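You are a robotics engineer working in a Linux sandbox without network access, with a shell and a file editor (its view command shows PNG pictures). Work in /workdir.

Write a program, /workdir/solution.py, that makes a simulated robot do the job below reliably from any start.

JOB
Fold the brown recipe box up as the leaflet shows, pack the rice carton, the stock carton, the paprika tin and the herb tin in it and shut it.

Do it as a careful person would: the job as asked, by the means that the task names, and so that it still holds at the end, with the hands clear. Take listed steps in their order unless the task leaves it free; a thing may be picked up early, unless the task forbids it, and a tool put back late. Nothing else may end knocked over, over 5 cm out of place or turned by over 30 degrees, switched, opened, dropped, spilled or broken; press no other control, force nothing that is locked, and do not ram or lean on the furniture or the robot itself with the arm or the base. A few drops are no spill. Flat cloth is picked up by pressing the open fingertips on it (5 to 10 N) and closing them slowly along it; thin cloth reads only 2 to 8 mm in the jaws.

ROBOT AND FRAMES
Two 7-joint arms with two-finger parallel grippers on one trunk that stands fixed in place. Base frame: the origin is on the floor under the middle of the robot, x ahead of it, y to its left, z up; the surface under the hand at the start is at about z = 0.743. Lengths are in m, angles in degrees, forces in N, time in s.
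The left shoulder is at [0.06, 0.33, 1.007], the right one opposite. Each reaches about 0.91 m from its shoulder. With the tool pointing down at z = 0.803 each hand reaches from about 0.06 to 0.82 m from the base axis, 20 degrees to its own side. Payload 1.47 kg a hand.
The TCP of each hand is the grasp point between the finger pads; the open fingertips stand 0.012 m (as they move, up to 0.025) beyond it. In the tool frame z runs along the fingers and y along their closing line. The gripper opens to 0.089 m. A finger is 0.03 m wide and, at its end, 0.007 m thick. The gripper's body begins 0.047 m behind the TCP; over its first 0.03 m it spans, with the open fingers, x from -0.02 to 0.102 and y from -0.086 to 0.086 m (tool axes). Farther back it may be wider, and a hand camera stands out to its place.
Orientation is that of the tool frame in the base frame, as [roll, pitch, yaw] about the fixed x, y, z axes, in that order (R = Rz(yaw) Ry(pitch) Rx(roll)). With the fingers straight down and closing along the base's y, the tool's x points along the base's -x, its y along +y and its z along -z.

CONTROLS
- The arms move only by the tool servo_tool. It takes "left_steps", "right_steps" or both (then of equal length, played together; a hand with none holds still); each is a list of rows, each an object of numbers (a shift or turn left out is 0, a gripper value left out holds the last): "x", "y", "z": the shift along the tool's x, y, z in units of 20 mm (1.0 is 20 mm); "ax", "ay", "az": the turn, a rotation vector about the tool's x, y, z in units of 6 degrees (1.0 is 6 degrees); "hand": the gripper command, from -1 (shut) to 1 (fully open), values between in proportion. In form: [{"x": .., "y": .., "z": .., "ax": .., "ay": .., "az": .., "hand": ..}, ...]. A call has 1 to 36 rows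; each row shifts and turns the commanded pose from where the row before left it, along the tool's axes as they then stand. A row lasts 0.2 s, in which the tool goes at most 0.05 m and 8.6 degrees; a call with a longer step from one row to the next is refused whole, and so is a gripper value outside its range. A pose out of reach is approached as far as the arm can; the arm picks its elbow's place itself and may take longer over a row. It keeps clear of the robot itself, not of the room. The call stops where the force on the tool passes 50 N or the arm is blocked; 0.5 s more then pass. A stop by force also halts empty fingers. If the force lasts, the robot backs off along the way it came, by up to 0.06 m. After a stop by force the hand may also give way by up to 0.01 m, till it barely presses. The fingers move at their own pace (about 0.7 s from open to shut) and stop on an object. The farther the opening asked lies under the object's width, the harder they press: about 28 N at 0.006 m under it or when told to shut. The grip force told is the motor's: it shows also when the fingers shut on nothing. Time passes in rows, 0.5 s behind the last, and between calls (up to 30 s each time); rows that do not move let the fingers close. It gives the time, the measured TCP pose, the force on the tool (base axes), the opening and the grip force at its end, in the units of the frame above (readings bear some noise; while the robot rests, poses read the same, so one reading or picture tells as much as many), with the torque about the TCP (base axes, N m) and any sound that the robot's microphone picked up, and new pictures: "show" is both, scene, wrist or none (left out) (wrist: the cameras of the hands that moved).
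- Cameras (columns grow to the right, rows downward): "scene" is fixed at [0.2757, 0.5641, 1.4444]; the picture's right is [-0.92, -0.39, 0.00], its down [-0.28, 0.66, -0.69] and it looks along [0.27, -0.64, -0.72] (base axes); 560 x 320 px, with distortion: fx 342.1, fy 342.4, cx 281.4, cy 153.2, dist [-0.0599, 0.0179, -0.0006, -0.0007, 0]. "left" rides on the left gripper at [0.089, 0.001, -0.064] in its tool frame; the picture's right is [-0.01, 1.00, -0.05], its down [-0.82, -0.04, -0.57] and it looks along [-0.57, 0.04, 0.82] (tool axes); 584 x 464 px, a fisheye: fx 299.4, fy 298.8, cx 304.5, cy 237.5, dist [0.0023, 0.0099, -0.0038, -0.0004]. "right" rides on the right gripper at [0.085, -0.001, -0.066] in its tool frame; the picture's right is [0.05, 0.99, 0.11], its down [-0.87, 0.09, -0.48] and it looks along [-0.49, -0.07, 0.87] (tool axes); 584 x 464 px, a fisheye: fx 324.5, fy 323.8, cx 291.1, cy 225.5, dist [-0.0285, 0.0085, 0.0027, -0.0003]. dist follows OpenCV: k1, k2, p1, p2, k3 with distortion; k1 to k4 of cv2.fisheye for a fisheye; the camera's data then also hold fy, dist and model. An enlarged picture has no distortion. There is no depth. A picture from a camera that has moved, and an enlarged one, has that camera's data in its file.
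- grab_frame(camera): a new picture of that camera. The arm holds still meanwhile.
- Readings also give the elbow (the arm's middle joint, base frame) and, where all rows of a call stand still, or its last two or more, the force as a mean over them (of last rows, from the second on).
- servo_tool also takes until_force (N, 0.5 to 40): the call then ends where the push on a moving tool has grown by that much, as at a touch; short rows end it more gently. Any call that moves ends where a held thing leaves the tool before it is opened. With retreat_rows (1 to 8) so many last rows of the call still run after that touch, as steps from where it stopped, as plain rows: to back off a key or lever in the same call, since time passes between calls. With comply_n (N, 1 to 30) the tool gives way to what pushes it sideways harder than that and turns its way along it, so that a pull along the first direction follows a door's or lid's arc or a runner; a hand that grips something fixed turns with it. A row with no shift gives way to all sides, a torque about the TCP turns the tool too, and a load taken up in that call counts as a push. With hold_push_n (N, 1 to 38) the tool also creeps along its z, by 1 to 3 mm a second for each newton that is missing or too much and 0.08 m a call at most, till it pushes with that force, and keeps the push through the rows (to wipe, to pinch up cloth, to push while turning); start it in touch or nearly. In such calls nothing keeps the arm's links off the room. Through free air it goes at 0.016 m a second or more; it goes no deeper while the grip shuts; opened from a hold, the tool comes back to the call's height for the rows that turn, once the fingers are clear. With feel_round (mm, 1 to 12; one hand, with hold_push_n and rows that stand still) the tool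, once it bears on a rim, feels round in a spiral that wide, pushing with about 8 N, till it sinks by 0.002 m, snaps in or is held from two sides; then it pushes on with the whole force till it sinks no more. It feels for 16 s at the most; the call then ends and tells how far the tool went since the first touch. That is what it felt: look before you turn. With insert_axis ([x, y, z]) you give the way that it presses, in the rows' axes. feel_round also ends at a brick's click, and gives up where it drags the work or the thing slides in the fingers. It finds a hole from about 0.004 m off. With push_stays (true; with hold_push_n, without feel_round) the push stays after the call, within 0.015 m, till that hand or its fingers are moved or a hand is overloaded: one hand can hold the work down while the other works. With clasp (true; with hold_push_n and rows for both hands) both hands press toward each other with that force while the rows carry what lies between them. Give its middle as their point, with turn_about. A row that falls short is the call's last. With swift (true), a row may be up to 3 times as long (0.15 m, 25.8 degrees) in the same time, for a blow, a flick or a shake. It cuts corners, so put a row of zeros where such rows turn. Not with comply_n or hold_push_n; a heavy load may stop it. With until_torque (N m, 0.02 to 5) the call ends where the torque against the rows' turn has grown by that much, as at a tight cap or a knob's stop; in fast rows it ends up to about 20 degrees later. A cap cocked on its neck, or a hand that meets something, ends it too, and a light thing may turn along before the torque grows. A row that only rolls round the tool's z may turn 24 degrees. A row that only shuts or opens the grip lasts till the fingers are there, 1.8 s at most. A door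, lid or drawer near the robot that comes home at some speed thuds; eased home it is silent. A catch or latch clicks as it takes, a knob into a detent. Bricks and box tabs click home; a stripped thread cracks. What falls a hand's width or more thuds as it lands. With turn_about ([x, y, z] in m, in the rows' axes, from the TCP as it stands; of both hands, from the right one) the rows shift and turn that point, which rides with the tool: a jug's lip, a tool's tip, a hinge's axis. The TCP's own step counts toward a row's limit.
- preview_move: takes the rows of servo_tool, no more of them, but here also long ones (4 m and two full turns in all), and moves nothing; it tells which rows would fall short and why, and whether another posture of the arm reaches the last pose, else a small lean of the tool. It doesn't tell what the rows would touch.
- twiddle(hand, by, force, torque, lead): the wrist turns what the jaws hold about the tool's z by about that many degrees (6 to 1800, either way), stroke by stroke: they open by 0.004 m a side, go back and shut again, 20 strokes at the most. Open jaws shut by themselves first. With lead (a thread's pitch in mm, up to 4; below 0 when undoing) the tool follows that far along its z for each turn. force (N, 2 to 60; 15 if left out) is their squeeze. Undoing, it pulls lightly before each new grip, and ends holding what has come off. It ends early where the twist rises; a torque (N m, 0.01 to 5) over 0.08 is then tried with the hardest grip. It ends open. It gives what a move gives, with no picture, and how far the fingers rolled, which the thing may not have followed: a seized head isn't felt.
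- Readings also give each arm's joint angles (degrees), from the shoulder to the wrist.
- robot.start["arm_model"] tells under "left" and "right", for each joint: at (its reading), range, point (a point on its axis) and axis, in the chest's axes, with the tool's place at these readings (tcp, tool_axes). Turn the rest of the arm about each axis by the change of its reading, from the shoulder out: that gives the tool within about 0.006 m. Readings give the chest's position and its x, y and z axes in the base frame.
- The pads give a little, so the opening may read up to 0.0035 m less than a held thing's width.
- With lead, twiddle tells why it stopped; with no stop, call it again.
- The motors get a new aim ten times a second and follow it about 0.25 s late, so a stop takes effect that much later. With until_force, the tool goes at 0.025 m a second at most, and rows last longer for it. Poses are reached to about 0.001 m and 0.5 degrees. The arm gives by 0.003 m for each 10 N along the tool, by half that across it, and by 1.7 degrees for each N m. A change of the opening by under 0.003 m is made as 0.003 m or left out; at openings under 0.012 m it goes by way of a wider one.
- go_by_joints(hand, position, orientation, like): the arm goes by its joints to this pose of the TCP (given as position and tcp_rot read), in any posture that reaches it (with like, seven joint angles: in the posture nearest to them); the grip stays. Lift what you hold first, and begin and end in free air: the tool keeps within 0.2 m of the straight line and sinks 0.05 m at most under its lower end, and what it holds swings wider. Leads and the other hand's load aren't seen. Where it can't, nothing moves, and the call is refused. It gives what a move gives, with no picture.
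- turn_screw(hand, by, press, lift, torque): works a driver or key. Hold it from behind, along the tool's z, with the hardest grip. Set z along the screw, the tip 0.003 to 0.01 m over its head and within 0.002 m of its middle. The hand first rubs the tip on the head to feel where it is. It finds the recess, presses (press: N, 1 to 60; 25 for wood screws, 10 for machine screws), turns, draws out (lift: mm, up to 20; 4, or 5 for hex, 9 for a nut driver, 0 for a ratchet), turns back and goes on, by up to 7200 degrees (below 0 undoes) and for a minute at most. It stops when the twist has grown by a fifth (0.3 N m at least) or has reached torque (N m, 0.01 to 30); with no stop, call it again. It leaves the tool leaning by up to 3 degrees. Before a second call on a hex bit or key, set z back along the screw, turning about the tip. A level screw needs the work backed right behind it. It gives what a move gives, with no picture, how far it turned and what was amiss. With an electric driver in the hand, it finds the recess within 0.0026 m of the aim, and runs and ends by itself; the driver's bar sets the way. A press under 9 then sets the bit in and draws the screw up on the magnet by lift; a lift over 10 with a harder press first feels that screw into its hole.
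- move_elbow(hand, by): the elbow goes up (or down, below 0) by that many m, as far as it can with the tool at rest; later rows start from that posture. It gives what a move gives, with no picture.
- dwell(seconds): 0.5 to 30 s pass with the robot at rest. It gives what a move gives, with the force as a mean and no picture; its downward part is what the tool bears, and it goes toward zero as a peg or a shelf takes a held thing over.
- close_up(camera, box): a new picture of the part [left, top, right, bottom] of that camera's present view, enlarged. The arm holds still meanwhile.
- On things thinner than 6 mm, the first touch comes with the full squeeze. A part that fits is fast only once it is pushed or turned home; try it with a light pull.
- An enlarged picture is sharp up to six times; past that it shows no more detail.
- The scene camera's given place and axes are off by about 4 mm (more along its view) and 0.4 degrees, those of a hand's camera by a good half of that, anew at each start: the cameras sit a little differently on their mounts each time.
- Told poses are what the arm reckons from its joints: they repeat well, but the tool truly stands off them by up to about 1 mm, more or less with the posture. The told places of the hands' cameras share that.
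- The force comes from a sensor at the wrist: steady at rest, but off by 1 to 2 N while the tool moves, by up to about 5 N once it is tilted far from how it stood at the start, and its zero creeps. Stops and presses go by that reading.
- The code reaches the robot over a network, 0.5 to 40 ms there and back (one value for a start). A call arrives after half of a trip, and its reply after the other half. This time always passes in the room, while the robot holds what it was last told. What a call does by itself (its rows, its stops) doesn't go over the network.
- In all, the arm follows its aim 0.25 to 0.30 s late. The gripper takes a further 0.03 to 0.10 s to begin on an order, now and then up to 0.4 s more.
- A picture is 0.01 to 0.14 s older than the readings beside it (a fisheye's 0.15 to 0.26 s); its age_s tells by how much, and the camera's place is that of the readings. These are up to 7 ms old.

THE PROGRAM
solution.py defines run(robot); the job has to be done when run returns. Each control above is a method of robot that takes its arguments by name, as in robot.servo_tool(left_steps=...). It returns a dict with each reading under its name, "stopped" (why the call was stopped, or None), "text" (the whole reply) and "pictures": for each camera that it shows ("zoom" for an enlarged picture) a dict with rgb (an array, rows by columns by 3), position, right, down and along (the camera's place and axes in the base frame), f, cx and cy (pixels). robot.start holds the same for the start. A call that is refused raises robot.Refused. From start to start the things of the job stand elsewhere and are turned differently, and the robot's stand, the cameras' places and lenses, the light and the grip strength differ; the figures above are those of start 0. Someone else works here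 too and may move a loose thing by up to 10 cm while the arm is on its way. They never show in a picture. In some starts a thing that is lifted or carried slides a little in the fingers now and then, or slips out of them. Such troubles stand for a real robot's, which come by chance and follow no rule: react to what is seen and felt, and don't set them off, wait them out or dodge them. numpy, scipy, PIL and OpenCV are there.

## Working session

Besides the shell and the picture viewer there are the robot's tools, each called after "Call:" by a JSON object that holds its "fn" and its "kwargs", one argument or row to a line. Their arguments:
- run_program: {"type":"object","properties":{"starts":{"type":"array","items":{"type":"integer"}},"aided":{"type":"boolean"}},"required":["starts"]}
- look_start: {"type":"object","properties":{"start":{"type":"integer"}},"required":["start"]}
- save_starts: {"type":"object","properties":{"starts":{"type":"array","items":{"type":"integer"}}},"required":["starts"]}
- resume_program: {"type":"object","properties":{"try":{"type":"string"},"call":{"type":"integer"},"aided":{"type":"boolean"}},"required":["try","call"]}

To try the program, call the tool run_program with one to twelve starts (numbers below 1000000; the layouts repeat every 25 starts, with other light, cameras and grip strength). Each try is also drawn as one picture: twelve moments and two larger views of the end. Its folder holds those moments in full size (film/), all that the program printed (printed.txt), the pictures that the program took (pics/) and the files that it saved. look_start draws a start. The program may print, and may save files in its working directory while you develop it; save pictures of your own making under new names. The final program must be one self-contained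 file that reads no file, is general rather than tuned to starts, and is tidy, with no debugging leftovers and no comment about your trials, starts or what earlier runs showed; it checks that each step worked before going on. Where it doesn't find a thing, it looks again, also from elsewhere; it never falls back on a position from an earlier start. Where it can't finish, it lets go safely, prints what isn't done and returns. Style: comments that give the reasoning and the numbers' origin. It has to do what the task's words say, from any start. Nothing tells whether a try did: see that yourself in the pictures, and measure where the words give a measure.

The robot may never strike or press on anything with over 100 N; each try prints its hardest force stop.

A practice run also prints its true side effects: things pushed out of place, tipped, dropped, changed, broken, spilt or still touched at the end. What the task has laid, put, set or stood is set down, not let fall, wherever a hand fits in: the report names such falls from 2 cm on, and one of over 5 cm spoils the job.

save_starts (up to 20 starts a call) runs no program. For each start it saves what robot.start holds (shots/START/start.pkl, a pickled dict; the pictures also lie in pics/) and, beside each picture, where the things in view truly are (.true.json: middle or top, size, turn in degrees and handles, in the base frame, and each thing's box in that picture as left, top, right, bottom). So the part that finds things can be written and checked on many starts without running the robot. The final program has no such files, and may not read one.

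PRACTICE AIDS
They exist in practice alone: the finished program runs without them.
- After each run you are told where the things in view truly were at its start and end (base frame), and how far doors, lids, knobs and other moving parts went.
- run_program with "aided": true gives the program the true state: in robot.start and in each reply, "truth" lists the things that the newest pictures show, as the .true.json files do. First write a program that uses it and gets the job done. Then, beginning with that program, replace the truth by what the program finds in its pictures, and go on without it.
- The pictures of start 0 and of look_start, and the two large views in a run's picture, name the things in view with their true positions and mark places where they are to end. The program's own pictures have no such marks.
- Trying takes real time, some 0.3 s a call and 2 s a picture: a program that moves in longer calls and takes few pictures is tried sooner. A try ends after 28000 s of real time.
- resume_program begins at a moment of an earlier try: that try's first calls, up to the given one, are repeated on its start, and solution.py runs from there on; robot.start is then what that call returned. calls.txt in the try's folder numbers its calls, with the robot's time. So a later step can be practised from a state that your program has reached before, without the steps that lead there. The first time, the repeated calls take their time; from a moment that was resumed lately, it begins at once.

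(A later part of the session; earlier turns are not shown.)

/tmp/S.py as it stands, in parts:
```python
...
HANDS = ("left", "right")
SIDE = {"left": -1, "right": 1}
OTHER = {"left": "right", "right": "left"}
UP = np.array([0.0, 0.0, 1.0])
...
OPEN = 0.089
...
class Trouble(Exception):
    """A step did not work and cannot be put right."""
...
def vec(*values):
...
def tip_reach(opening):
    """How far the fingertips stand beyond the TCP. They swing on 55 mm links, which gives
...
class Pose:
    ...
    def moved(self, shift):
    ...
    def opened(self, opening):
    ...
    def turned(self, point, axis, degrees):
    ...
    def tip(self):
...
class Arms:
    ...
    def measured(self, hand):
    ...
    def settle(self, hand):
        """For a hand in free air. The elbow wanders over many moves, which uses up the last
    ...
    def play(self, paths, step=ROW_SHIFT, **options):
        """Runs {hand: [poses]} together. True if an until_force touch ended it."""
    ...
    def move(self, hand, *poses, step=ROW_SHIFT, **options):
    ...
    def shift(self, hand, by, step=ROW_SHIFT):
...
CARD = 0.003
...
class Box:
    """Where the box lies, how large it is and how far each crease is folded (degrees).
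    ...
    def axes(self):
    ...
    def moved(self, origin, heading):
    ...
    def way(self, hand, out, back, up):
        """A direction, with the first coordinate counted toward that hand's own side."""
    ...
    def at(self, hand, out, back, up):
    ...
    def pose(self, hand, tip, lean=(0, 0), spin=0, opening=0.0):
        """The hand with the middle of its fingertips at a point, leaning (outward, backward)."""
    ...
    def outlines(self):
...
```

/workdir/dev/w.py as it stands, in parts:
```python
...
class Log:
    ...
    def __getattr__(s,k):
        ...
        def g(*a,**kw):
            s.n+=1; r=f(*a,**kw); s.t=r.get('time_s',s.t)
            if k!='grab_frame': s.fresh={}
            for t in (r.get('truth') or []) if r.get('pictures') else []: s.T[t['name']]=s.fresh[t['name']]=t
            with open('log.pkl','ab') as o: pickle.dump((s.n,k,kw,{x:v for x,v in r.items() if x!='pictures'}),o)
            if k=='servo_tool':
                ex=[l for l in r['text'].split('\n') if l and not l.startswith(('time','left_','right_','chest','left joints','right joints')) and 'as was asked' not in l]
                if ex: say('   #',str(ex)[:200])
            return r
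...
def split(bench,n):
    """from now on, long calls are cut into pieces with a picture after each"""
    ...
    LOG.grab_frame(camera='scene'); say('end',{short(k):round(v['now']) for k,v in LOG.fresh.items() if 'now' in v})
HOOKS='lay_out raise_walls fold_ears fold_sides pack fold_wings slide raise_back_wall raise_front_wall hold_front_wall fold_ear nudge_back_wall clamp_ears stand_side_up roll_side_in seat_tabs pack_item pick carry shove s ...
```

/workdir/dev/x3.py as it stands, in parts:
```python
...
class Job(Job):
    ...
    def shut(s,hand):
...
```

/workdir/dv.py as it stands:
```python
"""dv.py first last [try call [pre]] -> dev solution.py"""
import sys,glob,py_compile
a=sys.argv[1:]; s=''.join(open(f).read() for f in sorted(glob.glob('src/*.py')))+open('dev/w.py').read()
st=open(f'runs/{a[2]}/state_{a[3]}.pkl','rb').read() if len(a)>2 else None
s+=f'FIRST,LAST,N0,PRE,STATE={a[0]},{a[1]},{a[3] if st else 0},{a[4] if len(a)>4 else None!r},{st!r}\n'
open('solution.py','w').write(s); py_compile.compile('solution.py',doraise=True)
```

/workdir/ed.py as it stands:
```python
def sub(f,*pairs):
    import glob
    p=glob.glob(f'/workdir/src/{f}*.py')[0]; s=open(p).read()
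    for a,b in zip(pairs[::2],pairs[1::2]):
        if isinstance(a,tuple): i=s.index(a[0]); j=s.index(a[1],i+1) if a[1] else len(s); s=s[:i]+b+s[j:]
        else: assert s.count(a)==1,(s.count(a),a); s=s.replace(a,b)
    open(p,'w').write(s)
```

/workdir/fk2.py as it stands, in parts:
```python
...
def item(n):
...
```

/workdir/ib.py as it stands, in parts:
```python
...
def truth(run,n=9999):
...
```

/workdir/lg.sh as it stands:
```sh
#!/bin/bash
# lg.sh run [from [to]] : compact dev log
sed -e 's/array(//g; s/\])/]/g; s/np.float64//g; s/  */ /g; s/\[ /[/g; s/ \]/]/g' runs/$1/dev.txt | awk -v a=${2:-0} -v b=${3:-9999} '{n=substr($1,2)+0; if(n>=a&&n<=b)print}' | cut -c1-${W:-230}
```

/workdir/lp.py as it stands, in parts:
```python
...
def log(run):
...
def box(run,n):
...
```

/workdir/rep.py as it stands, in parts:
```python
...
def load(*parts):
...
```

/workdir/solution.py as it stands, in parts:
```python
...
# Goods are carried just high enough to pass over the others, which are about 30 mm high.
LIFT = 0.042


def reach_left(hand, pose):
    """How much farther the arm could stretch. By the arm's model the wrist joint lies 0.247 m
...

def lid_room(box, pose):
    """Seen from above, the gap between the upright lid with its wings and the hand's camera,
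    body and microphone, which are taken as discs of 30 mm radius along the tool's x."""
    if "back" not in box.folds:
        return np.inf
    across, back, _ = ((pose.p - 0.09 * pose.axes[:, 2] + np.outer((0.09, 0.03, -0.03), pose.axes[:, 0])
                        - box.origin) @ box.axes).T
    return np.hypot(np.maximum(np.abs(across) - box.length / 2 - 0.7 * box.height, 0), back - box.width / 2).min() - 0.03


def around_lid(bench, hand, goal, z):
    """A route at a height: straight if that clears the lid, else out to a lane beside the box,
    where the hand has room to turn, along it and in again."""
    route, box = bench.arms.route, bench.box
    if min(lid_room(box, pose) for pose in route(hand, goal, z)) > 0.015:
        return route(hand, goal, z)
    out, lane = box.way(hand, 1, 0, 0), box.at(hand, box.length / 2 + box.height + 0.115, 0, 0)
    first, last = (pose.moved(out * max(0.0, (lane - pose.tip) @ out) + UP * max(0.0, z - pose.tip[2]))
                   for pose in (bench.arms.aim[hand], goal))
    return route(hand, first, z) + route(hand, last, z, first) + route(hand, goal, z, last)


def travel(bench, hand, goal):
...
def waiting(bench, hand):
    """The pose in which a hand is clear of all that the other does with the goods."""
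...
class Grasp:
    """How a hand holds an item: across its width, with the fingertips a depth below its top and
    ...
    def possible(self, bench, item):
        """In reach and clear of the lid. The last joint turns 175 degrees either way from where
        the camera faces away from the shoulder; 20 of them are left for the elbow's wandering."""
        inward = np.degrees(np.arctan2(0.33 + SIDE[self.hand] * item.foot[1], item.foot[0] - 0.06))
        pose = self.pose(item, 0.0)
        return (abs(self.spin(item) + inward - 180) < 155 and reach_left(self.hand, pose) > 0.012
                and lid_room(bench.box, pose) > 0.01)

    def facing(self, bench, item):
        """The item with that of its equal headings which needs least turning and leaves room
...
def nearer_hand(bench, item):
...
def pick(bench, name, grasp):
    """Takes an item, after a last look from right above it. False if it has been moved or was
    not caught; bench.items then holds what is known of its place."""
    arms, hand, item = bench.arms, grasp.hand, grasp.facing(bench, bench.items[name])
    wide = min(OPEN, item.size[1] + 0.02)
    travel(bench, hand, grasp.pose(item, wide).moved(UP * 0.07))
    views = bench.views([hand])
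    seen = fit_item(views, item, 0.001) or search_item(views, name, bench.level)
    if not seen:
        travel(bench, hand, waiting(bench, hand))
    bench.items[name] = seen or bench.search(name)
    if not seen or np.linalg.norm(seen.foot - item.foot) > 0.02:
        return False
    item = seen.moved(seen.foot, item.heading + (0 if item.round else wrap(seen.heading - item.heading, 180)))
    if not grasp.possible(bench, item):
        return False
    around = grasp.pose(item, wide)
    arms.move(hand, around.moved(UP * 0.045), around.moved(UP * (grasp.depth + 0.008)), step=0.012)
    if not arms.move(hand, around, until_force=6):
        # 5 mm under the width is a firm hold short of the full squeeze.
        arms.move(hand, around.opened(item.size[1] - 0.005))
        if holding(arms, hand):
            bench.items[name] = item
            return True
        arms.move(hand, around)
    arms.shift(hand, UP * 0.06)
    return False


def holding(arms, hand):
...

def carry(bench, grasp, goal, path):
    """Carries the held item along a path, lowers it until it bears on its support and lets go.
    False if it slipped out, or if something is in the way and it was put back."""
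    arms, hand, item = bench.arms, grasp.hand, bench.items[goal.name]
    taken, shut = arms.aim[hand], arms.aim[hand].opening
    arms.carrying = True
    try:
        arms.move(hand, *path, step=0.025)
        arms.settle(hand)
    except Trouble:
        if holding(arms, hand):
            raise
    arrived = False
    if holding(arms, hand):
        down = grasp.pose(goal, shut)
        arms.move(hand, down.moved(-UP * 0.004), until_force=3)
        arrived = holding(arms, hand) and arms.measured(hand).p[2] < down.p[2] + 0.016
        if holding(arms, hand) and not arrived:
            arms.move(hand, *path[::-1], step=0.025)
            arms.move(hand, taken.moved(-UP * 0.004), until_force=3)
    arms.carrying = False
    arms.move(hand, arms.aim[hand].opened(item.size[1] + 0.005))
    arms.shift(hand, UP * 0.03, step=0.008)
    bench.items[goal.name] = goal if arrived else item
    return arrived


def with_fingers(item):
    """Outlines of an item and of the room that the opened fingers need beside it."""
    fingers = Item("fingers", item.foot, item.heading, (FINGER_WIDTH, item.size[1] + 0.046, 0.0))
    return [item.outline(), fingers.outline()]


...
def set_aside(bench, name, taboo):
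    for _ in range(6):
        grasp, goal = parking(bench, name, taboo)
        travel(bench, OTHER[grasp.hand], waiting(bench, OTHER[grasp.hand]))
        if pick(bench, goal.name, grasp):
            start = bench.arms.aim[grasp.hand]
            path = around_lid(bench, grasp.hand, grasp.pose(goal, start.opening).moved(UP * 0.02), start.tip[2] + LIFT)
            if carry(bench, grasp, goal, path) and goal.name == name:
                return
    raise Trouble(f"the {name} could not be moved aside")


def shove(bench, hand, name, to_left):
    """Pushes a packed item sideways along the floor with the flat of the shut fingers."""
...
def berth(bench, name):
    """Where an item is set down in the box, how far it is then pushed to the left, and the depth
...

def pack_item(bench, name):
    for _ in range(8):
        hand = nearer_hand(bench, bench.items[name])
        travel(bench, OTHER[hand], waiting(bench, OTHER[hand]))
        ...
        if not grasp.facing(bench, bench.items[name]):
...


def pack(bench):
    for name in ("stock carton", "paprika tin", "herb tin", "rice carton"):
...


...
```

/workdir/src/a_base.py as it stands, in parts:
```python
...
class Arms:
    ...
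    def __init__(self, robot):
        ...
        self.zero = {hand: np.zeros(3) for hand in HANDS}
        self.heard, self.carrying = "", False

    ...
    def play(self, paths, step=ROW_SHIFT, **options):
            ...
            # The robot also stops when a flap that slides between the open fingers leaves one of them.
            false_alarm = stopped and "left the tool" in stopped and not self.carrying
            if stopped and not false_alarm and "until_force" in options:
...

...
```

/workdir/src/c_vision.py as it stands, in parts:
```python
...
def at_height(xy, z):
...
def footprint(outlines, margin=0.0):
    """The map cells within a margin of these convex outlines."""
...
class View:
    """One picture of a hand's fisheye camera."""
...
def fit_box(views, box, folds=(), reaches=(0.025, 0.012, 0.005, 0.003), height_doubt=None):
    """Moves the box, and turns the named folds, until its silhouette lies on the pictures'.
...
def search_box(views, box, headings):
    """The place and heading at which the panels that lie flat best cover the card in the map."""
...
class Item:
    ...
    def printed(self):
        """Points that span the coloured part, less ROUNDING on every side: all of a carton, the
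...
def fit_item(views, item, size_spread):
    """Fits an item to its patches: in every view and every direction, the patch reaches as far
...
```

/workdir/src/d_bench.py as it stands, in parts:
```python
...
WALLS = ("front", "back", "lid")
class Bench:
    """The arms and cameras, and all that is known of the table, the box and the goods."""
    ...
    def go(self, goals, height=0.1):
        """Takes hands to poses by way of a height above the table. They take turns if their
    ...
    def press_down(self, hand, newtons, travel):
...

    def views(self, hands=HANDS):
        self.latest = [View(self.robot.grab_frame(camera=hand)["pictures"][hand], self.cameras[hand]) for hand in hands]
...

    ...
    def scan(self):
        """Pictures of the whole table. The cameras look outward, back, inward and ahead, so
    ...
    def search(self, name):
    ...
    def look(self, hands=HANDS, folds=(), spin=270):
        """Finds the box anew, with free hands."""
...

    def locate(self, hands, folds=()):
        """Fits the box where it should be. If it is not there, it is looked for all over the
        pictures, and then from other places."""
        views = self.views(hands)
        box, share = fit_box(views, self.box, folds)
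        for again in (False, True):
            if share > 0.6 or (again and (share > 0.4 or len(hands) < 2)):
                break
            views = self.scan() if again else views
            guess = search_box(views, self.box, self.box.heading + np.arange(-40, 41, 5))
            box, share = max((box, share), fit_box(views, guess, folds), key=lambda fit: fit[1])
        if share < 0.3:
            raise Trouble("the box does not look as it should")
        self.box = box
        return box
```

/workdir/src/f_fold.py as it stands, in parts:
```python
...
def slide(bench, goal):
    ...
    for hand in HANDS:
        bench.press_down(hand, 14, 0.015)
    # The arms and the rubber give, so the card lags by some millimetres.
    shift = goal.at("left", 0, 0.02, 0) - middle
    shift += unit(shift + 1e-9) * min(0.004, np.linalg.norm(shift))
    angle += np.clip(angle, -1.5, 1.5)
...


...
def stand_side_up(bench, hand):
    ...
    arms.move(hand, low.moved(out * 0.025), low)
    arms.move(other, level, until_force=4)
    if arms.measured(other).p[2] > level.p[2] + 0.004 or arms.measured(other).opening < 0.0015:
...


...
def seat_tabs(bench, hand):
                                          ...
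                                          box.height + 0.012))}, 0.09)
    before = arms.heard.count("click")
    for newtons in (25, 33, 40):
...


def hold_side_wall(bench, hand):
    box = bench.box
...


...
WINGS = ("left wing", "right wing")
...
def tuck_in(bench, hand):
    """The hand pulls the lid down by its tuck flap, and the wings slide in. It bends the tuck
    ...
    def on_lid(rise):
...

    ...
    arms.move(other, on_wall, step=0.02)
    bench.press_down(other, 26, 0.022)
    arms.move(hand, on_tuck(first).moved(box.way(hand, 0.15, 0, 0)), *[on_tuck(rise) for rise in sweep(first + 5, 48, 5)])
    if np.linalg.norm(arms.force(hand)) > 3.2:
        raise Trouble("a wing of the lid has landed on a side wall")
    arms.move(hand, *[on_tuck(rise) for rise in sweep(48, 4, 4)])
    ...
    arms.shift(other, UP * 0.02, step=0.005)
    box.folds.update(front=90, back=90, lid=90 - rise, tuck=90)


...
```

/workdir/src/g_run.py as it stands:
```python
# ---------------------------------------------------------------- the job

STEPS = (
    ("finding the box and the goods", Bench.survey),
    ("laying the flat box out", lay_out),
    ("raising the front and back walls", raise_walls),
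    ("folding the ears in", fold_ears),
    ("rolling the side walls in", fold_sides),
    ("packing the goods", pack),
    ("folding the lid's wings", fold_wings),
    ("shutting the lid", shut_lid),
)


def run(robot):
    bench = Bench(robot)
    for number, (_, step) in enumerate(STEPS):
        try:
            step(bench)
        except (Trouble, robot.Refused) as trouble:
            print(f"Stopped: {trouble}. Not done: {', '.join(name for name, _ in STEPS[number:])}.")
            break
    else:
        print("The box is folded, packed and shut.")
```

```bash
cd /workdir && cat rep.py | head -30; cat > pv.py <<'E'
"""helpers: saved pictures as Views, saved states"""
import glob,json,pickle,numpy as np,rep
from PIL import Image
S=rep.load('a_base','b_box','c_vision','d_bench','e_goods','f_fold')
def unflat(x):
    if type(x) in(list,tuple): return type(x)(map(unflat,x))
    if type(x) is dict:
        d={k:unflat(v) for k,v in x.items()}
        if '__c' not in d: return d
        c=getattr(S,d.pop('__c')); o=c.__new__(c); vars(o).update(d); return o
    return x
def state(run,n=9999):
    k=max(k for k in (int(x.split('_')[-1][:-4]) for x in glob.glob(f'/workdir/runs/{run}/state_*')) if k<=n)
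    return unflat(pickle.load(open(f'/workdir/runs/{run}/state_{k}.pkl','rb')))[0]
def files(run): return sorted(glob.glob(f'/workdir/runs/{run}/pics/*_[lr]*t.png'),key=lambda f:int(f.split('/')[-1].split('_')[0]))
def view(f,st):
    j=json.load(open(f[:-3]+'json')); j['rgb']=np.array(Image.open(f).convert('RGB')); return S.View(j,st['cameras'][f.split('_')[-1][:-4]])
E
python - <<'E'
import pv; S=pv.S
for run in '048_start108 048_start112 048_start119 049_start119 050_start112'.split():
    st=pv.state(run); V=[pv.view(f,st) for f in pv.files(run)[-2:]]; b=st['box']; out=[]
    for lid,tuck in ((91,88),(80,98),(55,50)):
        b.folds.update(front=90,back=90,lid=lid,tuck=tuck); f,s=S.fit_box(V,b,('lid','tuck')); f0,s0=S.fit_box(V,b)
        out.append('%d/%d: %.2f -> %.0f/%.0f %.2f'%(lid,tuck,s0,f.folds['lid'],f.folds['tuck'],s))
    print(run,' | '.join(out))
E
python mont.py /tmp/m.png 3 0.6 $(python - <<'E'
import pv
print(*[pv.files(r)[-2] for r in '048_start112 048_start119 050_start112'.split()])
E
)
```

```text
"""my own rough physics stand-in of box + hands, for clearance checks (dev only)"""
import mujoco, numpy as np, cv2, types
from scipy.spatial.transform import Rotation as Rot
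from scipy.spatial import ConvexHull
import os; JOINTS=os.environ.get('Q')
def load(*parts):
    m=types.ModuleType('S'); src=''.join(open(f'/workdir/src/{p}.py').read() for p in parts)
    open('/tmp/S.py','w').write(src); exec(compile(src,'/tmp/S.py','exec'),m.__dict__); return m
def bx(x,y,z): return [(a,b,c) for a in x for b in y for c in z]
def ring(rx,ry,z,x0=0,n=12,p=1): return [(x0+rx*np.sign(np.cos(t))*abs(np.cos(t))**p,ry*np.sign(np.sin(t))*abs(np.sin(t))**p,z) for t in np.arange(n)*2*np.pi/n]
BODY={'body':ring(25,52,-48,3,16,.5)+ring(32,52,-100,1,16,.6)+ring(38,47,-152,0,16,.8),'wrist':ring(40,40,-152)+ring(42,42,-290),'plug':bx((-9,9),(-54,0),(-176,-158)),
 'mic':bx((-57,-30),(-20,20),(-121,-84)),'cam':[(x,y,z) for y in(-15,15) for x,z in((74,-78),(100,-58),(114,-84),(90,-102))],'rod':bx((34,38),(-5,5),(-130,-118))+bx((82,86),(-5,5),(-98,-86))}
def FING(s): return {'pad':bx((-15.5,15.5),(0,s*6.5),(-41,0))+bx((-8.5,8.5),(s*13,),(-41,-9)),
   'link':bx((-14,14),(s*2,s*15),(-50,-41))+bx((-9,9),(s*22,s*32),(-67,-57))}
def KN(s): return bx((-6.5,6.5),(s*28,s*52),(-75,-62))
class Fake:
    class Refused(Exception): pass
    def __init__(s,S,box,edge=None,items=(),frac=0.53,strength=1.0,mu_f=0.8,mu_c=0.4,folded=False,seed=0,heading=0,y=0):
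        ty=y
        s.S=S; s.size=box.size; s.z=box.origin[2]; s.frac=frac; s.rng=np.random.default_rng(seed)
        P=S.cut_pattern(*box.size); s.P=P; meshes=[]; s.verts={}
        def geom(name,v,extra):
            v=np.array(v,float); s.verts[name]=v
            meshes.append(f'<mesh name="{name}" vertex="{" ".join("%.5f"%x for x in v.ravel())}"/>'); return f'<geom name="{name}" type="mesh" mesh="{name}" {extra}/>'
        s.clen={}
        def body(n):
            par,c,w,o=P[n]; o=np.array(o)
            on=o[np.abs((o-c)@w)<1e-6]; s.clen[n]=np.linalg.norm(on[0]-on[-1]) if par else 0
            q=Rot.from_matrix(box.axes).as_quat(scalar_first=True)
            x=f'<body name="{n}"'+(f' pos="{box.origin[0]} {box.origin[1]} {s.z+0.0015}" quat="{q[0]} {q[1]} {q[2]} {q[3]}"><joint type="free" armature="0.00002"/>' if par is None else
048_start108 91/88: 0.73 -> 91/88 0.73 | 80/98: 0.80 -> 87/98 0.78 | 55/50: 0.84 -> 56/51 0.86
048_start112 91/88: 0.91 -> 91/88 0.91 | 80/98: 0.93 -> 81/98 0.93 | 55/50: 0.98 -> 56/49 0.95
048_start119 91/88: 0.91 -> 92/88 0.91 | 80/98: 0.99 -> 80/98 0.99 | 55/50: 0.92 -> 80/50 0.87
049_start119 91/88: 0.94 -> 91/88 0.94 | 80/98: 0.91 -> 85/98 0.94 | 55/50: 0.88 -> 85/50 0.83
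050_start112 91/88: 0.96 -> 92/88 0.96 | 80/98: 0.94 -> 84/98 0.96 | 55/50: 0.90 -> 83/58 0.87
```

View /tmp/m.png

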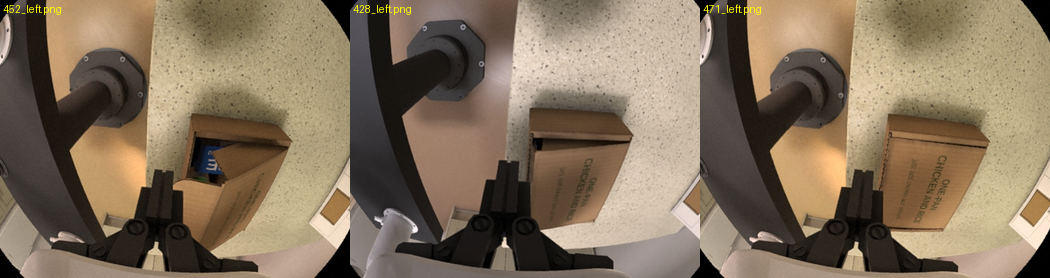

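```bash
cd /workdir && n=$(grep '> pack_item paprika' runs/048_start113/dev.txt | sed 's/\[\([0-9]*\) .*/\1/'); W=180 ./lg.sh 048_start113 $((n-3)) 999; python lp.py 048_start113 $((n+5)) 999 l; n=$(grep '> seat_tabs' runs/048_start109/dev.txt | sed 's/\[\([0-9]*\) .*/\1/'); python lp.py 048_start109 $((n-3)) 999 l; ./lg.sh 048_start109 1 20 | grep fit | head -3; python - <<'E'
import lp,ib
for s in (108,109,112,113,119):
    r=f'048_start{s}'; T=ib.truth(r,18); B=lp.box(r,20); L=lp.log(r)
    ns=[int(l.split()[0][1:]) for l in open(f'runs/{r}/dev.txt') if '> seat_tabs' in l]
    z=[]
    for n,h in zip(ns,('left','right')):
        R=[x[3] for x in L if n<x[0]<=n+9 and 'left_position' in x[3]]; m=min(R,key=lambda x:x[h+'_position'][2]); z.append((round((m[h+'_position'][2]-lp.S.tip_reach(0)-B.origin[2]-B.height)*1000,1),m[h+'_force'][2]))
    print(s,'H %.1f'%(B.height*1000),T['brown recipe box front wall']['size'],'z %.1f'%(B.origin[2]*1000),T['brown recipe box']['centre'][2],z)
E
```

```text
[229 469s] fit 1 0.89 at [486.5 40.3] 5.1 err ([0.5, -0.7], 0.1, 0) back=89(+5) front=89(-5) lbe=90(+0) lfe=90(+0) li=86(+4) llw=9 lo=90(+0) lt=93(-3)
[229 469s] item stock carton ([483.9, 101.4], [73.9, 42.9, 25.7]) err ([-0.1, -0.6], 0, [2.9, 1.9, 0.7])
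[229 469s] > pack_item paprika tin
[230 470s] > pick paprika tin
[232 474s] item paprika tin ([663.1, 349.6], [44.9, 44.9, 27.8]) err ([0.1, -0.4], 0, [-0.1, -0.1, -0.2])
[235 479s] > carry
[239 491s] > shove left paprika tin 0.01212816127533049
[245 499s] fit 1 0.00 at [486.5 40.3] 5.1 err ([26.5, 242.3], 3.1, 0) back=91(+3) front=90(-5) rbe=90(+0) rfe=90(+0) ri=87(+3) ro=90(+0) rt=92(-2)
[245 499s] fit 1 0.26 at [512.2 -184.3] 41.6 err ([52.2, 17.7], 39.6, 0) back=91(+3) front=90(-5) rbe=90(+0) rfe=90(+0) ri=87(+3) ro=90(+0) rt=92(-2)
[246 499s] end {'right lid wing': 0, 'right top': 92, 'tuck': 0, 'right front ear': 90, 'right outer': 90, 'right inner': 87, 'lid': 1, 'right back ear': 90, 'front': 90, 'back': 9
[220.9 139.8  62. ] [486.5  40.3 744.8] 5.1
234 477s 1r |L -288.9 198.9 15.9 w65.1 g0 F 0.4 -0.1 0.6  
235 479s 1r |L -289.1 199.5 13.2 w45.0 g18 F 0.3 -0.2 0.5  
236 484s 27r |L 0.7 36.5 89.3 w45.0 g19 F 0.3 0.3 -0.2  
237 488s 2r |L 1.0 36.8 13.0 w45.0 g18 F 0.5 -0.2 0.7  stopped in row 2 (left hand): the force 
238 489s 1r |L 1.0 36.7 13.5 w49.6 g0 F 0.3 -0.1 0.2  
239 491s 4r |L 0.8 36.9 43.6 w49.6 g0 F 0.2 -0.2 0.0  
240 492s 1r |L 40.2 41.5 46.3 w0.0 g21 F 0.4 -0.1 0.6  
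241 494s 1r |L 40.6 41.5 16.2 w0.0 g21 F 0.4 -0.0 0.4  
242 496s 7r |L 29.0 41.5 16.1 w0.0 g20 F 0.3 -0.0 0.2  
243 496s 1r |L 28.3 41.5 45.8 w0.0 g20 F 0.2 -0.2 0.0  
244 499s 8r |L -139.9 -32.8 170.0 w0.0 g21 F 0.3 -0.3 0.5  
[197.3 137.6  65.1] [525.9 -38.6 738.2] -5.4
169 380s 1r |L -95.8 -19.9 15.6 w9.1 g19 F -0.5 0.9 2.6  
170 380s 1r |L -95.8 -19.9 15.6 w9.1 g18 F -2.1 -2.2 7.2  
171 381s 1r |L -95.9 -19.9 15.6 w9.1 g19 F -1.3 -0.2 3.3  
172 382s 1r |L -94.8 -19.7 16.3 w45.2 g0 F -0.3 -0.0 -0.5  
173 384s 5r |L -91.4 -11.6 76.0 w0.0 g20 F -0.3 -0.2 -0.9  
174 385s 1r |L -91.2 -11.8 70.8 w0.0 g20 F 0.0 -0.4 0.6  
175 386s 1r |L -90.3 -11.0 69.8 w0.0 g20 F -0.8 -4.2 9.9 click, click 
176 386s 1r |L -89.7 -10.5 68.7 w0.0 g20 F -1.7 -6.3 17.4  
177 387s 1r |L -89.6 -10.5 68.3 w0.0 g20 F -2.8 -8.5 21.7  
178 388s 1r |L -92.3 -12.7 93.9 w0.0 g20 F -0.5 -0.4 -1.0  
[14 21s] fit 8 0.84 at [550. -55.1] -9.8 err ([-0. , -0.1], 0.2, 0) 
[17 30s] fit 8 0.84 at [550. -55.1] -9.8 err None Traceback (most recent call last):
  File "<stdin>", line 8, in <module>
KeyError: 'size'
```

```bash
cd /workdir && cat > sm.py <<'E'
"""sm.py prefix: one-line story per try + unexplained moves of goods"""
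import sys,glob,re,numpy as np,lp
AB=dict(lay_out='|L',raise_walls='|W',fold_ears='|E',fold_sides='|S',pack='|P',fold_wings='|G',shut_lid='|Z',slide='sl',raise_back_wall='bw',raise_front_wall='fw',hold_front_wall='h',fold_ear='e',nudge_back_wall='n',clamp_ears='c',stand_side_up='up',roll_side_in='ro',seat_tabs='t',pack_item='/',pick='p',carry='y',shove='v',set_aside='AS',fold_wing='w',tuck_in='tk',stand_clear='CLEAR',set_down='d')
for d in sorted(glob.glob(f'runs/{sys.argv[1]}*')):
    L=open(d+'/dev.txt').read().split('\n'); s=' '.join(AB.get(m[1],m[1]) for l in L if (m:=re.search(r'\] > (\w+)',l)))
    s=s.replace('h e e h e e','').replace('n c up ro up ro t t','').replace('p y y d','k').replace('p y d','k').replace('bw fw','').replace('w w','').replace(' ','')
    r=d[5:]; last={}; ev=[]; used=set()
    for n,k,kw,x in lp.log(r):
        h=str(x.get('heard',''))
        if h.replace('click','').strip(', '): ev.append(f'{n}:{h}')
        if x.get('stopped') and 'until_force' not in kw: ev.append(f"{n}:{x['stopped'].split(':')[-1][:28]}")
        for t in (x.get('truth') or []) if k=='grab_frame' else []:
            if t['name'].endswith(('tin','carton','recipe box')):
                c=np.array(t['centre']); o=last.get(t['name'])
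                if o is not None and t['name'] not in used and np.linalg.norm(c-o)>0.008: ev.append(f"{n}:{t['name'][:5]} moved {np.linalg.norm(c-o)*1000:.0f}")
                last[t['name']]=c; used.discard(t['name'])
        for nm,c in last.items():
            if any(h+'_position' in x and np.linalg.norm((x[h+'_position']-c)*(1,1,2 if 'box' in nm else 1))<(0.25 if 'box' in nm else 0.06) for h in('left','right')): used.add(nm)
    print(r[9:],L[-2].split(']')[0][1:],s,ev or '',open(d+'/printed.txt').read().strip()[-700:].split('. Not done')[0].replace('The box is folded, packed and shut.','OK'))
E
python sm.py 046; python sm.py 048
```

```text
0 244 482s |LASppppyASpyASpyslsl|W|E|S ['193: the held thing left the too'] OK
12 111 183s |LASpyASpppppp  Stopped: the paprika tin could not be moved aside
16 235 465s |LASpppyASpyslsl|W|E|S  OK
21 258 483s |LASpyslslslslslsl|W|E|S  OK
24 167 375s |LASpyASpyslsl|W|E|Sncupro  Stopped: the right side flap did not come up
8 238 462s |LASpyASpyslsl|W|E|S ['202: the held thing left the too'] Stopped: the tabs of the right side wall are not in their slots
108 379 768s |LASpyASpyslsl|W|E|S|P/pyv/pyv/pyv/py|G|Z ['176: the held thing left the too', '194: the held thing left the too'] OK
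109 179 388s |LASpysl|W|E|Sncuprouprot  Stopped: the tabs of the left side wall are not in their slots
112 403 803s |LASpyASpyASpyslslslsl|W|E|S|P/py/pyv/pyv/py|G|Z  OK
113 246 499s |LASpyslsl|W|E|S|P/pyv/pyv ['245:stock moved 225'] Stopped: the box does not look as it should
119 382 780s |LASpyASpysl|W|E|Sncuproupuprott|P/pyv/pyv/pyv/py|G|Z ['204: the held thing left the too', '316: the held thing left the too', '339: the held thing left the too'] OK
```

```bash
cd /workdir && python - <<'E'
from ed import sub
sub('e_',('def lid_room','def around_lid'),'''def lid_room(box, pose):
    """Seen from above, the gap between the upright lid with its wings and the hand's camera,
    body, microphone and knuckles, which are taken as discs of 30 mm radius."""
    if "back" not in box.folds:
        return np.inf
    knuckle = 0.024 + 0.36 * pose.opening
    discs = vec((0.09, 0), (0.03, 0), (-0.03, 0), (0, knuckle), (0, -knuckle))
    across, back, _ = ((pose.p + at_height(discs, -0.09) @ pose.axes.T - box.origin) @ box.axes).T
    return np.hypot(np.maximum(np.abs(across) - box.length / 2 - 0.7 * box.height, 0), back - box.width / 2).min() - 0.03


''',
'''        pose = self.pose(item, 0.0)
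        return (abs''','''        pose = self.pose(item, item.size[1] + 0.02)
        return (abs''',
('def carry(','def with_fingers'),'''def carry(bench, hand, path):
    """Carries the held item along a path. False if it slips out."""
    arms = bench.arms
    try:
        arms.move(hand, *path, step=0.025)
        arms.settle(hand)
    except Trouble:
        if holding(arms, hand):
            raise
    if not holding(arms, hand):
        arms.carrier = None
    return arms.carrier is not None


def release(arms, hand):
    arms.carrier = None
    arms.move(hand, arms.aim[hand].opened(arms.aim[hand].opening + 2 * SQUEEZE))
    arms.shift(hand, UP * 0.03, step=0.008)


def set_down(bench, grasp, goal, way_back):
    """Lowers the held item until it bears on its support and lets go. False if it slipped out,
    or if something is in the way; then it is taken back to where it stood."""
    arms, hand = bench.arms, grasp.hand
    down = grasp.pose(goal, arms.aim[hand].opening)
    arms.move(hand, down.moved(-UP * 0.004), until_force=3)
    arrived = holding(arms, hand) and arms.measured(hand).p[2] < down.p[2] + 0.016
    if arrived:
        bench.items[goal.name] = goal
    elif holding(arms, hand) and carry(bench, hand, way_back):
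        arms.move(hand, grasp.pose(bench.items[goal.name], down.opening).moved(-UP * 0.004), until_force=3)
    release(arms, hand)
    return arrived


''',
'''        # 5 mm under the width is a firm hold short of the full squeeze.
        arms.move(hand, around.opened(item.size[1] - 0.005))
        if holding(arms, hand):
            bench.items[name] = item
''','''        arms.move(hand, around.opened(item.size[1] - SQUEEZE))
        if holding(arms, hand):
            bench.items[name], arms.carrier = item, hand
''',
'LIFT = 0.042\n','''LIFT = 0.042
# This far under an item's width is a firm hold short of the full squeeze.
SQUEEZE = 0.005
''',
'''            if carry(bench, grasp, goal, path) and goal.name == name:''','''            if carry(bench, grasp.hand, path) and set_down(bench, grasp, goal, path[::-1]) and goal.name == name:''',
('def pack_item','def pack('),'''def put_in(bench, name, grasp):
    """Carries the held item low over the table to the box's side, looks whether the box is still
    where it was, and takes the item over the wall to its berth."""
    hand, start = grasp.hand, bench.arms.aim[grasp.hand]

    def over():
        return grasp.pose(berth(bench, name)[0], start.opening).moved(UP * (bench.box.height + 0.015))

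    beside = over().turned(over().p, UP, -SIDE[hand] * 25).moved(
        bench.box.at(hand, bench.box.length / 2 + 0.07, -0.025, CARD) - berth(bench, name)[0].foot)
    low = start.tip[2] + LIFT
    path = around_lid(bench, hand, beside.moved(UP * (low - beside.tip[2])), low) + [beside]
    if not carry(bench, hand, path):
        return False
    bench.locate([hand])
    goal, to_left, _ = berth(bench, name)
    if not (carry(bench, hand, [over()]) and set_down(bench, grasp, goal, [over()] + path[::-1])):
        return False
    bench.packed.append(name)
    if abs(to_left) > 0.002:
        shove(bench, hand, name, to_left)
    return True


def pack_item(bench, name):
    for _ in range(8):
        hand = nearer_hand(bench, bench.items[name])
        travel(bench, OTHER[hand], waiting(bench, OTHER[hand]))
        # The microphone sticks out 57 mm toward the upright lid: tins are held leaning away from it.
        grasp = Grasp(hand, berth(bench, name)[2], *((10, 0.005) if bench.items[name].round else ()))
        if not grasp.facing(bench, bench.items[name]):
            set_aside(bench, name, footprint(bench.box.outlines(), 0.07))
        elif pick(bench, name, grasp) and put_in(bench, name, grasp):
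            bench.look([hand], spin=0)
            for other in bench.packed:
                fit_item(bench.latest, bench.items[other], 0.001)
            return
    raise Trouble(f"the {name} could not be packed")


''')
sub('a_','self.heard, self.carrying = "", False','self.heard, self.carrier = "", None','and not self.carrying','and not self.carrier')
sub('d_',('    def locate(','\n\n\n'),'''    def locate(self, hands, folds=()):
        """Fits the box where it should be. If it is not there, it is looked for all over the
        pictures, and then, if no hand holds anything, from other places."""
        views = self.views(hands)
        box, share = fit_box(views, self.box, folds)
        busy = any(self.arms.measured(hand).opening > self.arms.aim[hand].opening + 0.0008 for hand in HANDS)
        for again in (False, True):
            if share > 0.6 or (again and (share > 0.4 or busy)):
                break
            views = self.scan() if again else views
            guess = search_box(views, self.box, self.box.heading + np.arange(-40, 41, 5))
            box, share = max((box, share), fit_box(views, guess, folds), key=lambda fit: fit[1])
        if share < 0.3:
            raise Trouble("the box does not look as it should")
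        self.box = box
        return box''')
sub('f_',('    before = arms.heard.count("click")','def hold_side_wall'),'''    clicks = arms.heard.count("click") + 2
    for newtons in (25, 33, 40):
        if arms.heard.count("click") < clicks:
            bench.press_down(hand, newtons, 0.024)
    # Tabs that went in earlier do not click again; a wall that stands on its tabs is 3 mm too high.
    seated = arms.heard.count("click") >= clicks or arms.measured(hand).tip[2] - bench.level < box.height + CARD + 0.001
    arms.shift(hand, UP * 0.04)
    if not seated:
        raise Trouble(f"the tabs of the {hand} side wall are not in their slots")


''',
('    box.folds.update(front=90, back=90, lid=90 - rise',None),'''    return rise < 3


# The lid is shut, held ajar by something under its tuck, or has sprung up with the tuck outside.
SHUT, AJAR, SPRUNG = ({"lid": lid, "tuck": tuck} for lid, tuck in ((91, 88), (80, 98), (55, 50)))


def lid_state(bench):
    """The one of the three states whose silhouette fits the pictures best."""
    bench.box.folds.update(SHUT, front=90, back=90)
    box = bench.look()
    state = max((SHUT, AJAR, SPRUNG), key=lambda folds: fit_box(
        bench.latest, Box(box.origin, box.heading, box.size, {**box.folds, **folds}))[1])
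    box.folds.update(state)
    return state


def shut_lid(bench):
    hand = "left" if bench.look(folds=WALLS + WINGS).origin[1] > 0 else "right"
    for _ in range(3):
        felt_level = tuck_in(bench, hand)
        if lid_state(bench) is not SPRUNG:
            if felt_level:
                return
            raise Trouble("the lid's flaps stand on something inside")
    raise Trouble("the tuck flap does not go in")


''',
'''    bench.press_down(other, 26, 0.022)
''','''    bench.press_down(other, 26, 0.022)
    # A pressing arm also pushes away from its shoulder; 5 mm back cancels that.
    arms.shift(other, box.way(other, 0, -0.005, 0))
''',
'''    bench.press_down(hand, 14, 0.015)
    arms.move(other, on_wall.moved(box.way(other, 0.005, 0, 0.08)), on_lid(45))
''','''    bench.press_down(hand, 14, 0.015)
    arms.play({hand: [arms.aim[hand].moved(box.way(hand, 0, -0.002, 0))],
               other: [on_wall.moved(box.way(other, 0.005, 0, 0.08)), on_lid(45)]})
''')
open('src/g_run.py','w').write('''# ---------------------------------------------------------------- the job

STEPS = (
    ("finding the box and the goods", Bench.survey),
    ("laying the flat box out", lay_out),
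    ("raising the front and back walls", raise_walls),
    ("folding the ears in", fold_ears),
    ("rolling the side walls in", fold_sides),
    ("packing the goods", pack),
    ("folding the lid's wings", fold_wings),
    ("shutting the lid", shut_lid),
)


def run(robot):
    bench = Bench(robot)
    for number, (_, step) in enumerate(STEPS):
        try:
            step(bench)
        except (Trouble, robot.Refused) as trouble:
            bench.stand_clear()
            print(f"Stopped: {trouble}. Not done: {', '.join(name for name, _ in STEPS[number:])}.")
            return
    print("The box is folded, packed and shut.")
''')
sub('d_','''    def views(self''','''    def stand_clear(self):
        """Sets down what is carried, lets go of the card and draws the hands back along their
        fingers, as far as each of these moves can be made."""
        arms, failure = self.arms, contextlib.suppress(Trouble, self.robot.Refused)
        if arms.carrier:
            with failure:
                arms.move(arms.carrier, arms.aim[arms.carrier].moved(-UP * 0.1), until_force=3)
            arms.carrier = None
        for hand in HANDS:
            here = arms.measured(hand)
            eased = here.opened(min(OPEN, here.opening + 0.012) if here.opening > 0.001 else 0.0)
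            with failure:
                arms.move(hand, eased)
                arms.shift(hand, -0.08 * here.axes[:, 2], step=0.012)

    def views(self''')
s=open('dev/w.py').read().replace('fold_wing shut_lid','fold_wing shut_lid tuck_in set_down'); open('dev/w.py','w').write(s)
E
cat pk.py | head -40; cat > lint.py <<'E'
"""undefined globals / unused names"""
import ast,builtins,glob,symtable
src=''.join(open(f).read() for f in sorted(glob.glob('src/*.py'))); T=symtable.symtable(src,'s','exec'); G={s.get_name() for s in T.get_symbols() if s.is_assigned() or s.is_imported()}
used=set()
def walk(t):
    free=set()
    for c in t.get_children(): free|=walk(c)
    for s in t.get_symbols():
        n=s.get_name()
        if s.is_global() and s.is_referenced():
            used.add(n)
            if n not in G and not hasattr(builtins,n): print('UNDEFINED',t.get_name(),n)
        elif t.get_type()=='function' and s.is_local() and not s.is_referenced() and n not in free and n not in('_','self') and n[0]!='.': print('unused',t.get_name(),n)
    return free|{s.get_name() for s in t.get_symbols() if s.is_free()}
walk(T); print('unused globals',G-used-{'run'}); print('long',[i+1 for i,l in enumerate(src.split('\n')) if len(l)>120])
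A=ast.parse(src); attrs={n.attr for n in ast.walk(A) if isinstance(n,ast.Attribute)}
print('unused methods',[f.name for c in A.body if isinstance(c,ast.ClassDef) for f in c.body if isinstance(f,ast.FunctionDef) and f.name not in attrs and f.name[:2]!='__'])
E
python lint.py
```

```text
import rep,vt,tr,numpy as np,sys,cv2
S=rep.load('a_base','b_box','c_vision','d_bench','e_goods','f_fold'); vt.S=S
ims=[]
for i in map(int,sys.argv[1:]):
    T=tr.truth(i); b=S.Bench.__new__(S.Bench); b.box=vt.tbox(i); b.packed=[]
    b.items={n:S.Item(n,(*T[n]['centre'][:2],b.level),T[n]['yaw']+90,np.array(T[n]['size'])[[1,0,2]]) for n in S.PRINTS if n in T}
    V,C=vt.views([f'/workdir/shots/{i}/pics/000_{h}.png' for h in S.HANDS]); S.balance(V,b.level)
    b.table=S.Table(V,b.level,S.footprint(b.box.outlines(),.008)|S.footprint([x.outline() for x in b.items.values()],.025)); tb=[]
    S.set_aside=lambda b,n,t:tb.append(t); S.clear_the_way(b)
    im=np.nan_to_num(S.fuse([v.from_above(v.rgb,b.level) for v in V])); im[tb[0]]*=(1,.7,.7); im[b.table.depth(S.MAP)<0]*=.5
    r=np.minimum(*[np.hypot(S.MAP[...,0]-.06,S.MAP[...,1]-y) for y in(.33,-.33)]); im[abs(r-.695)<.002]=(0,0,255); im[abs(r-.82)<.002]=(0,255,255)
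    ims.append(im.astype(np.uint8)[::-1,::-1])
vt.save(ims,3)
unused errors mounts
unused errors edges
unused __init__ z
unused depth points
unused errors points
unused go height
unused scan place
unused look spin
unused facing things
unused clear_the_way length
unused clear_the_way width
unused clear_the_way height
unused slide pair
unused slide shares
unused look_down x
unused look_down y
unused raise_front_wall extra
unused globals set()
long [873, 935, 1401, 1618, 1626, 1631]
unused methods []
```

```bash
cd /workdir && python dv.py 0 7
```

```text
(no output)
```

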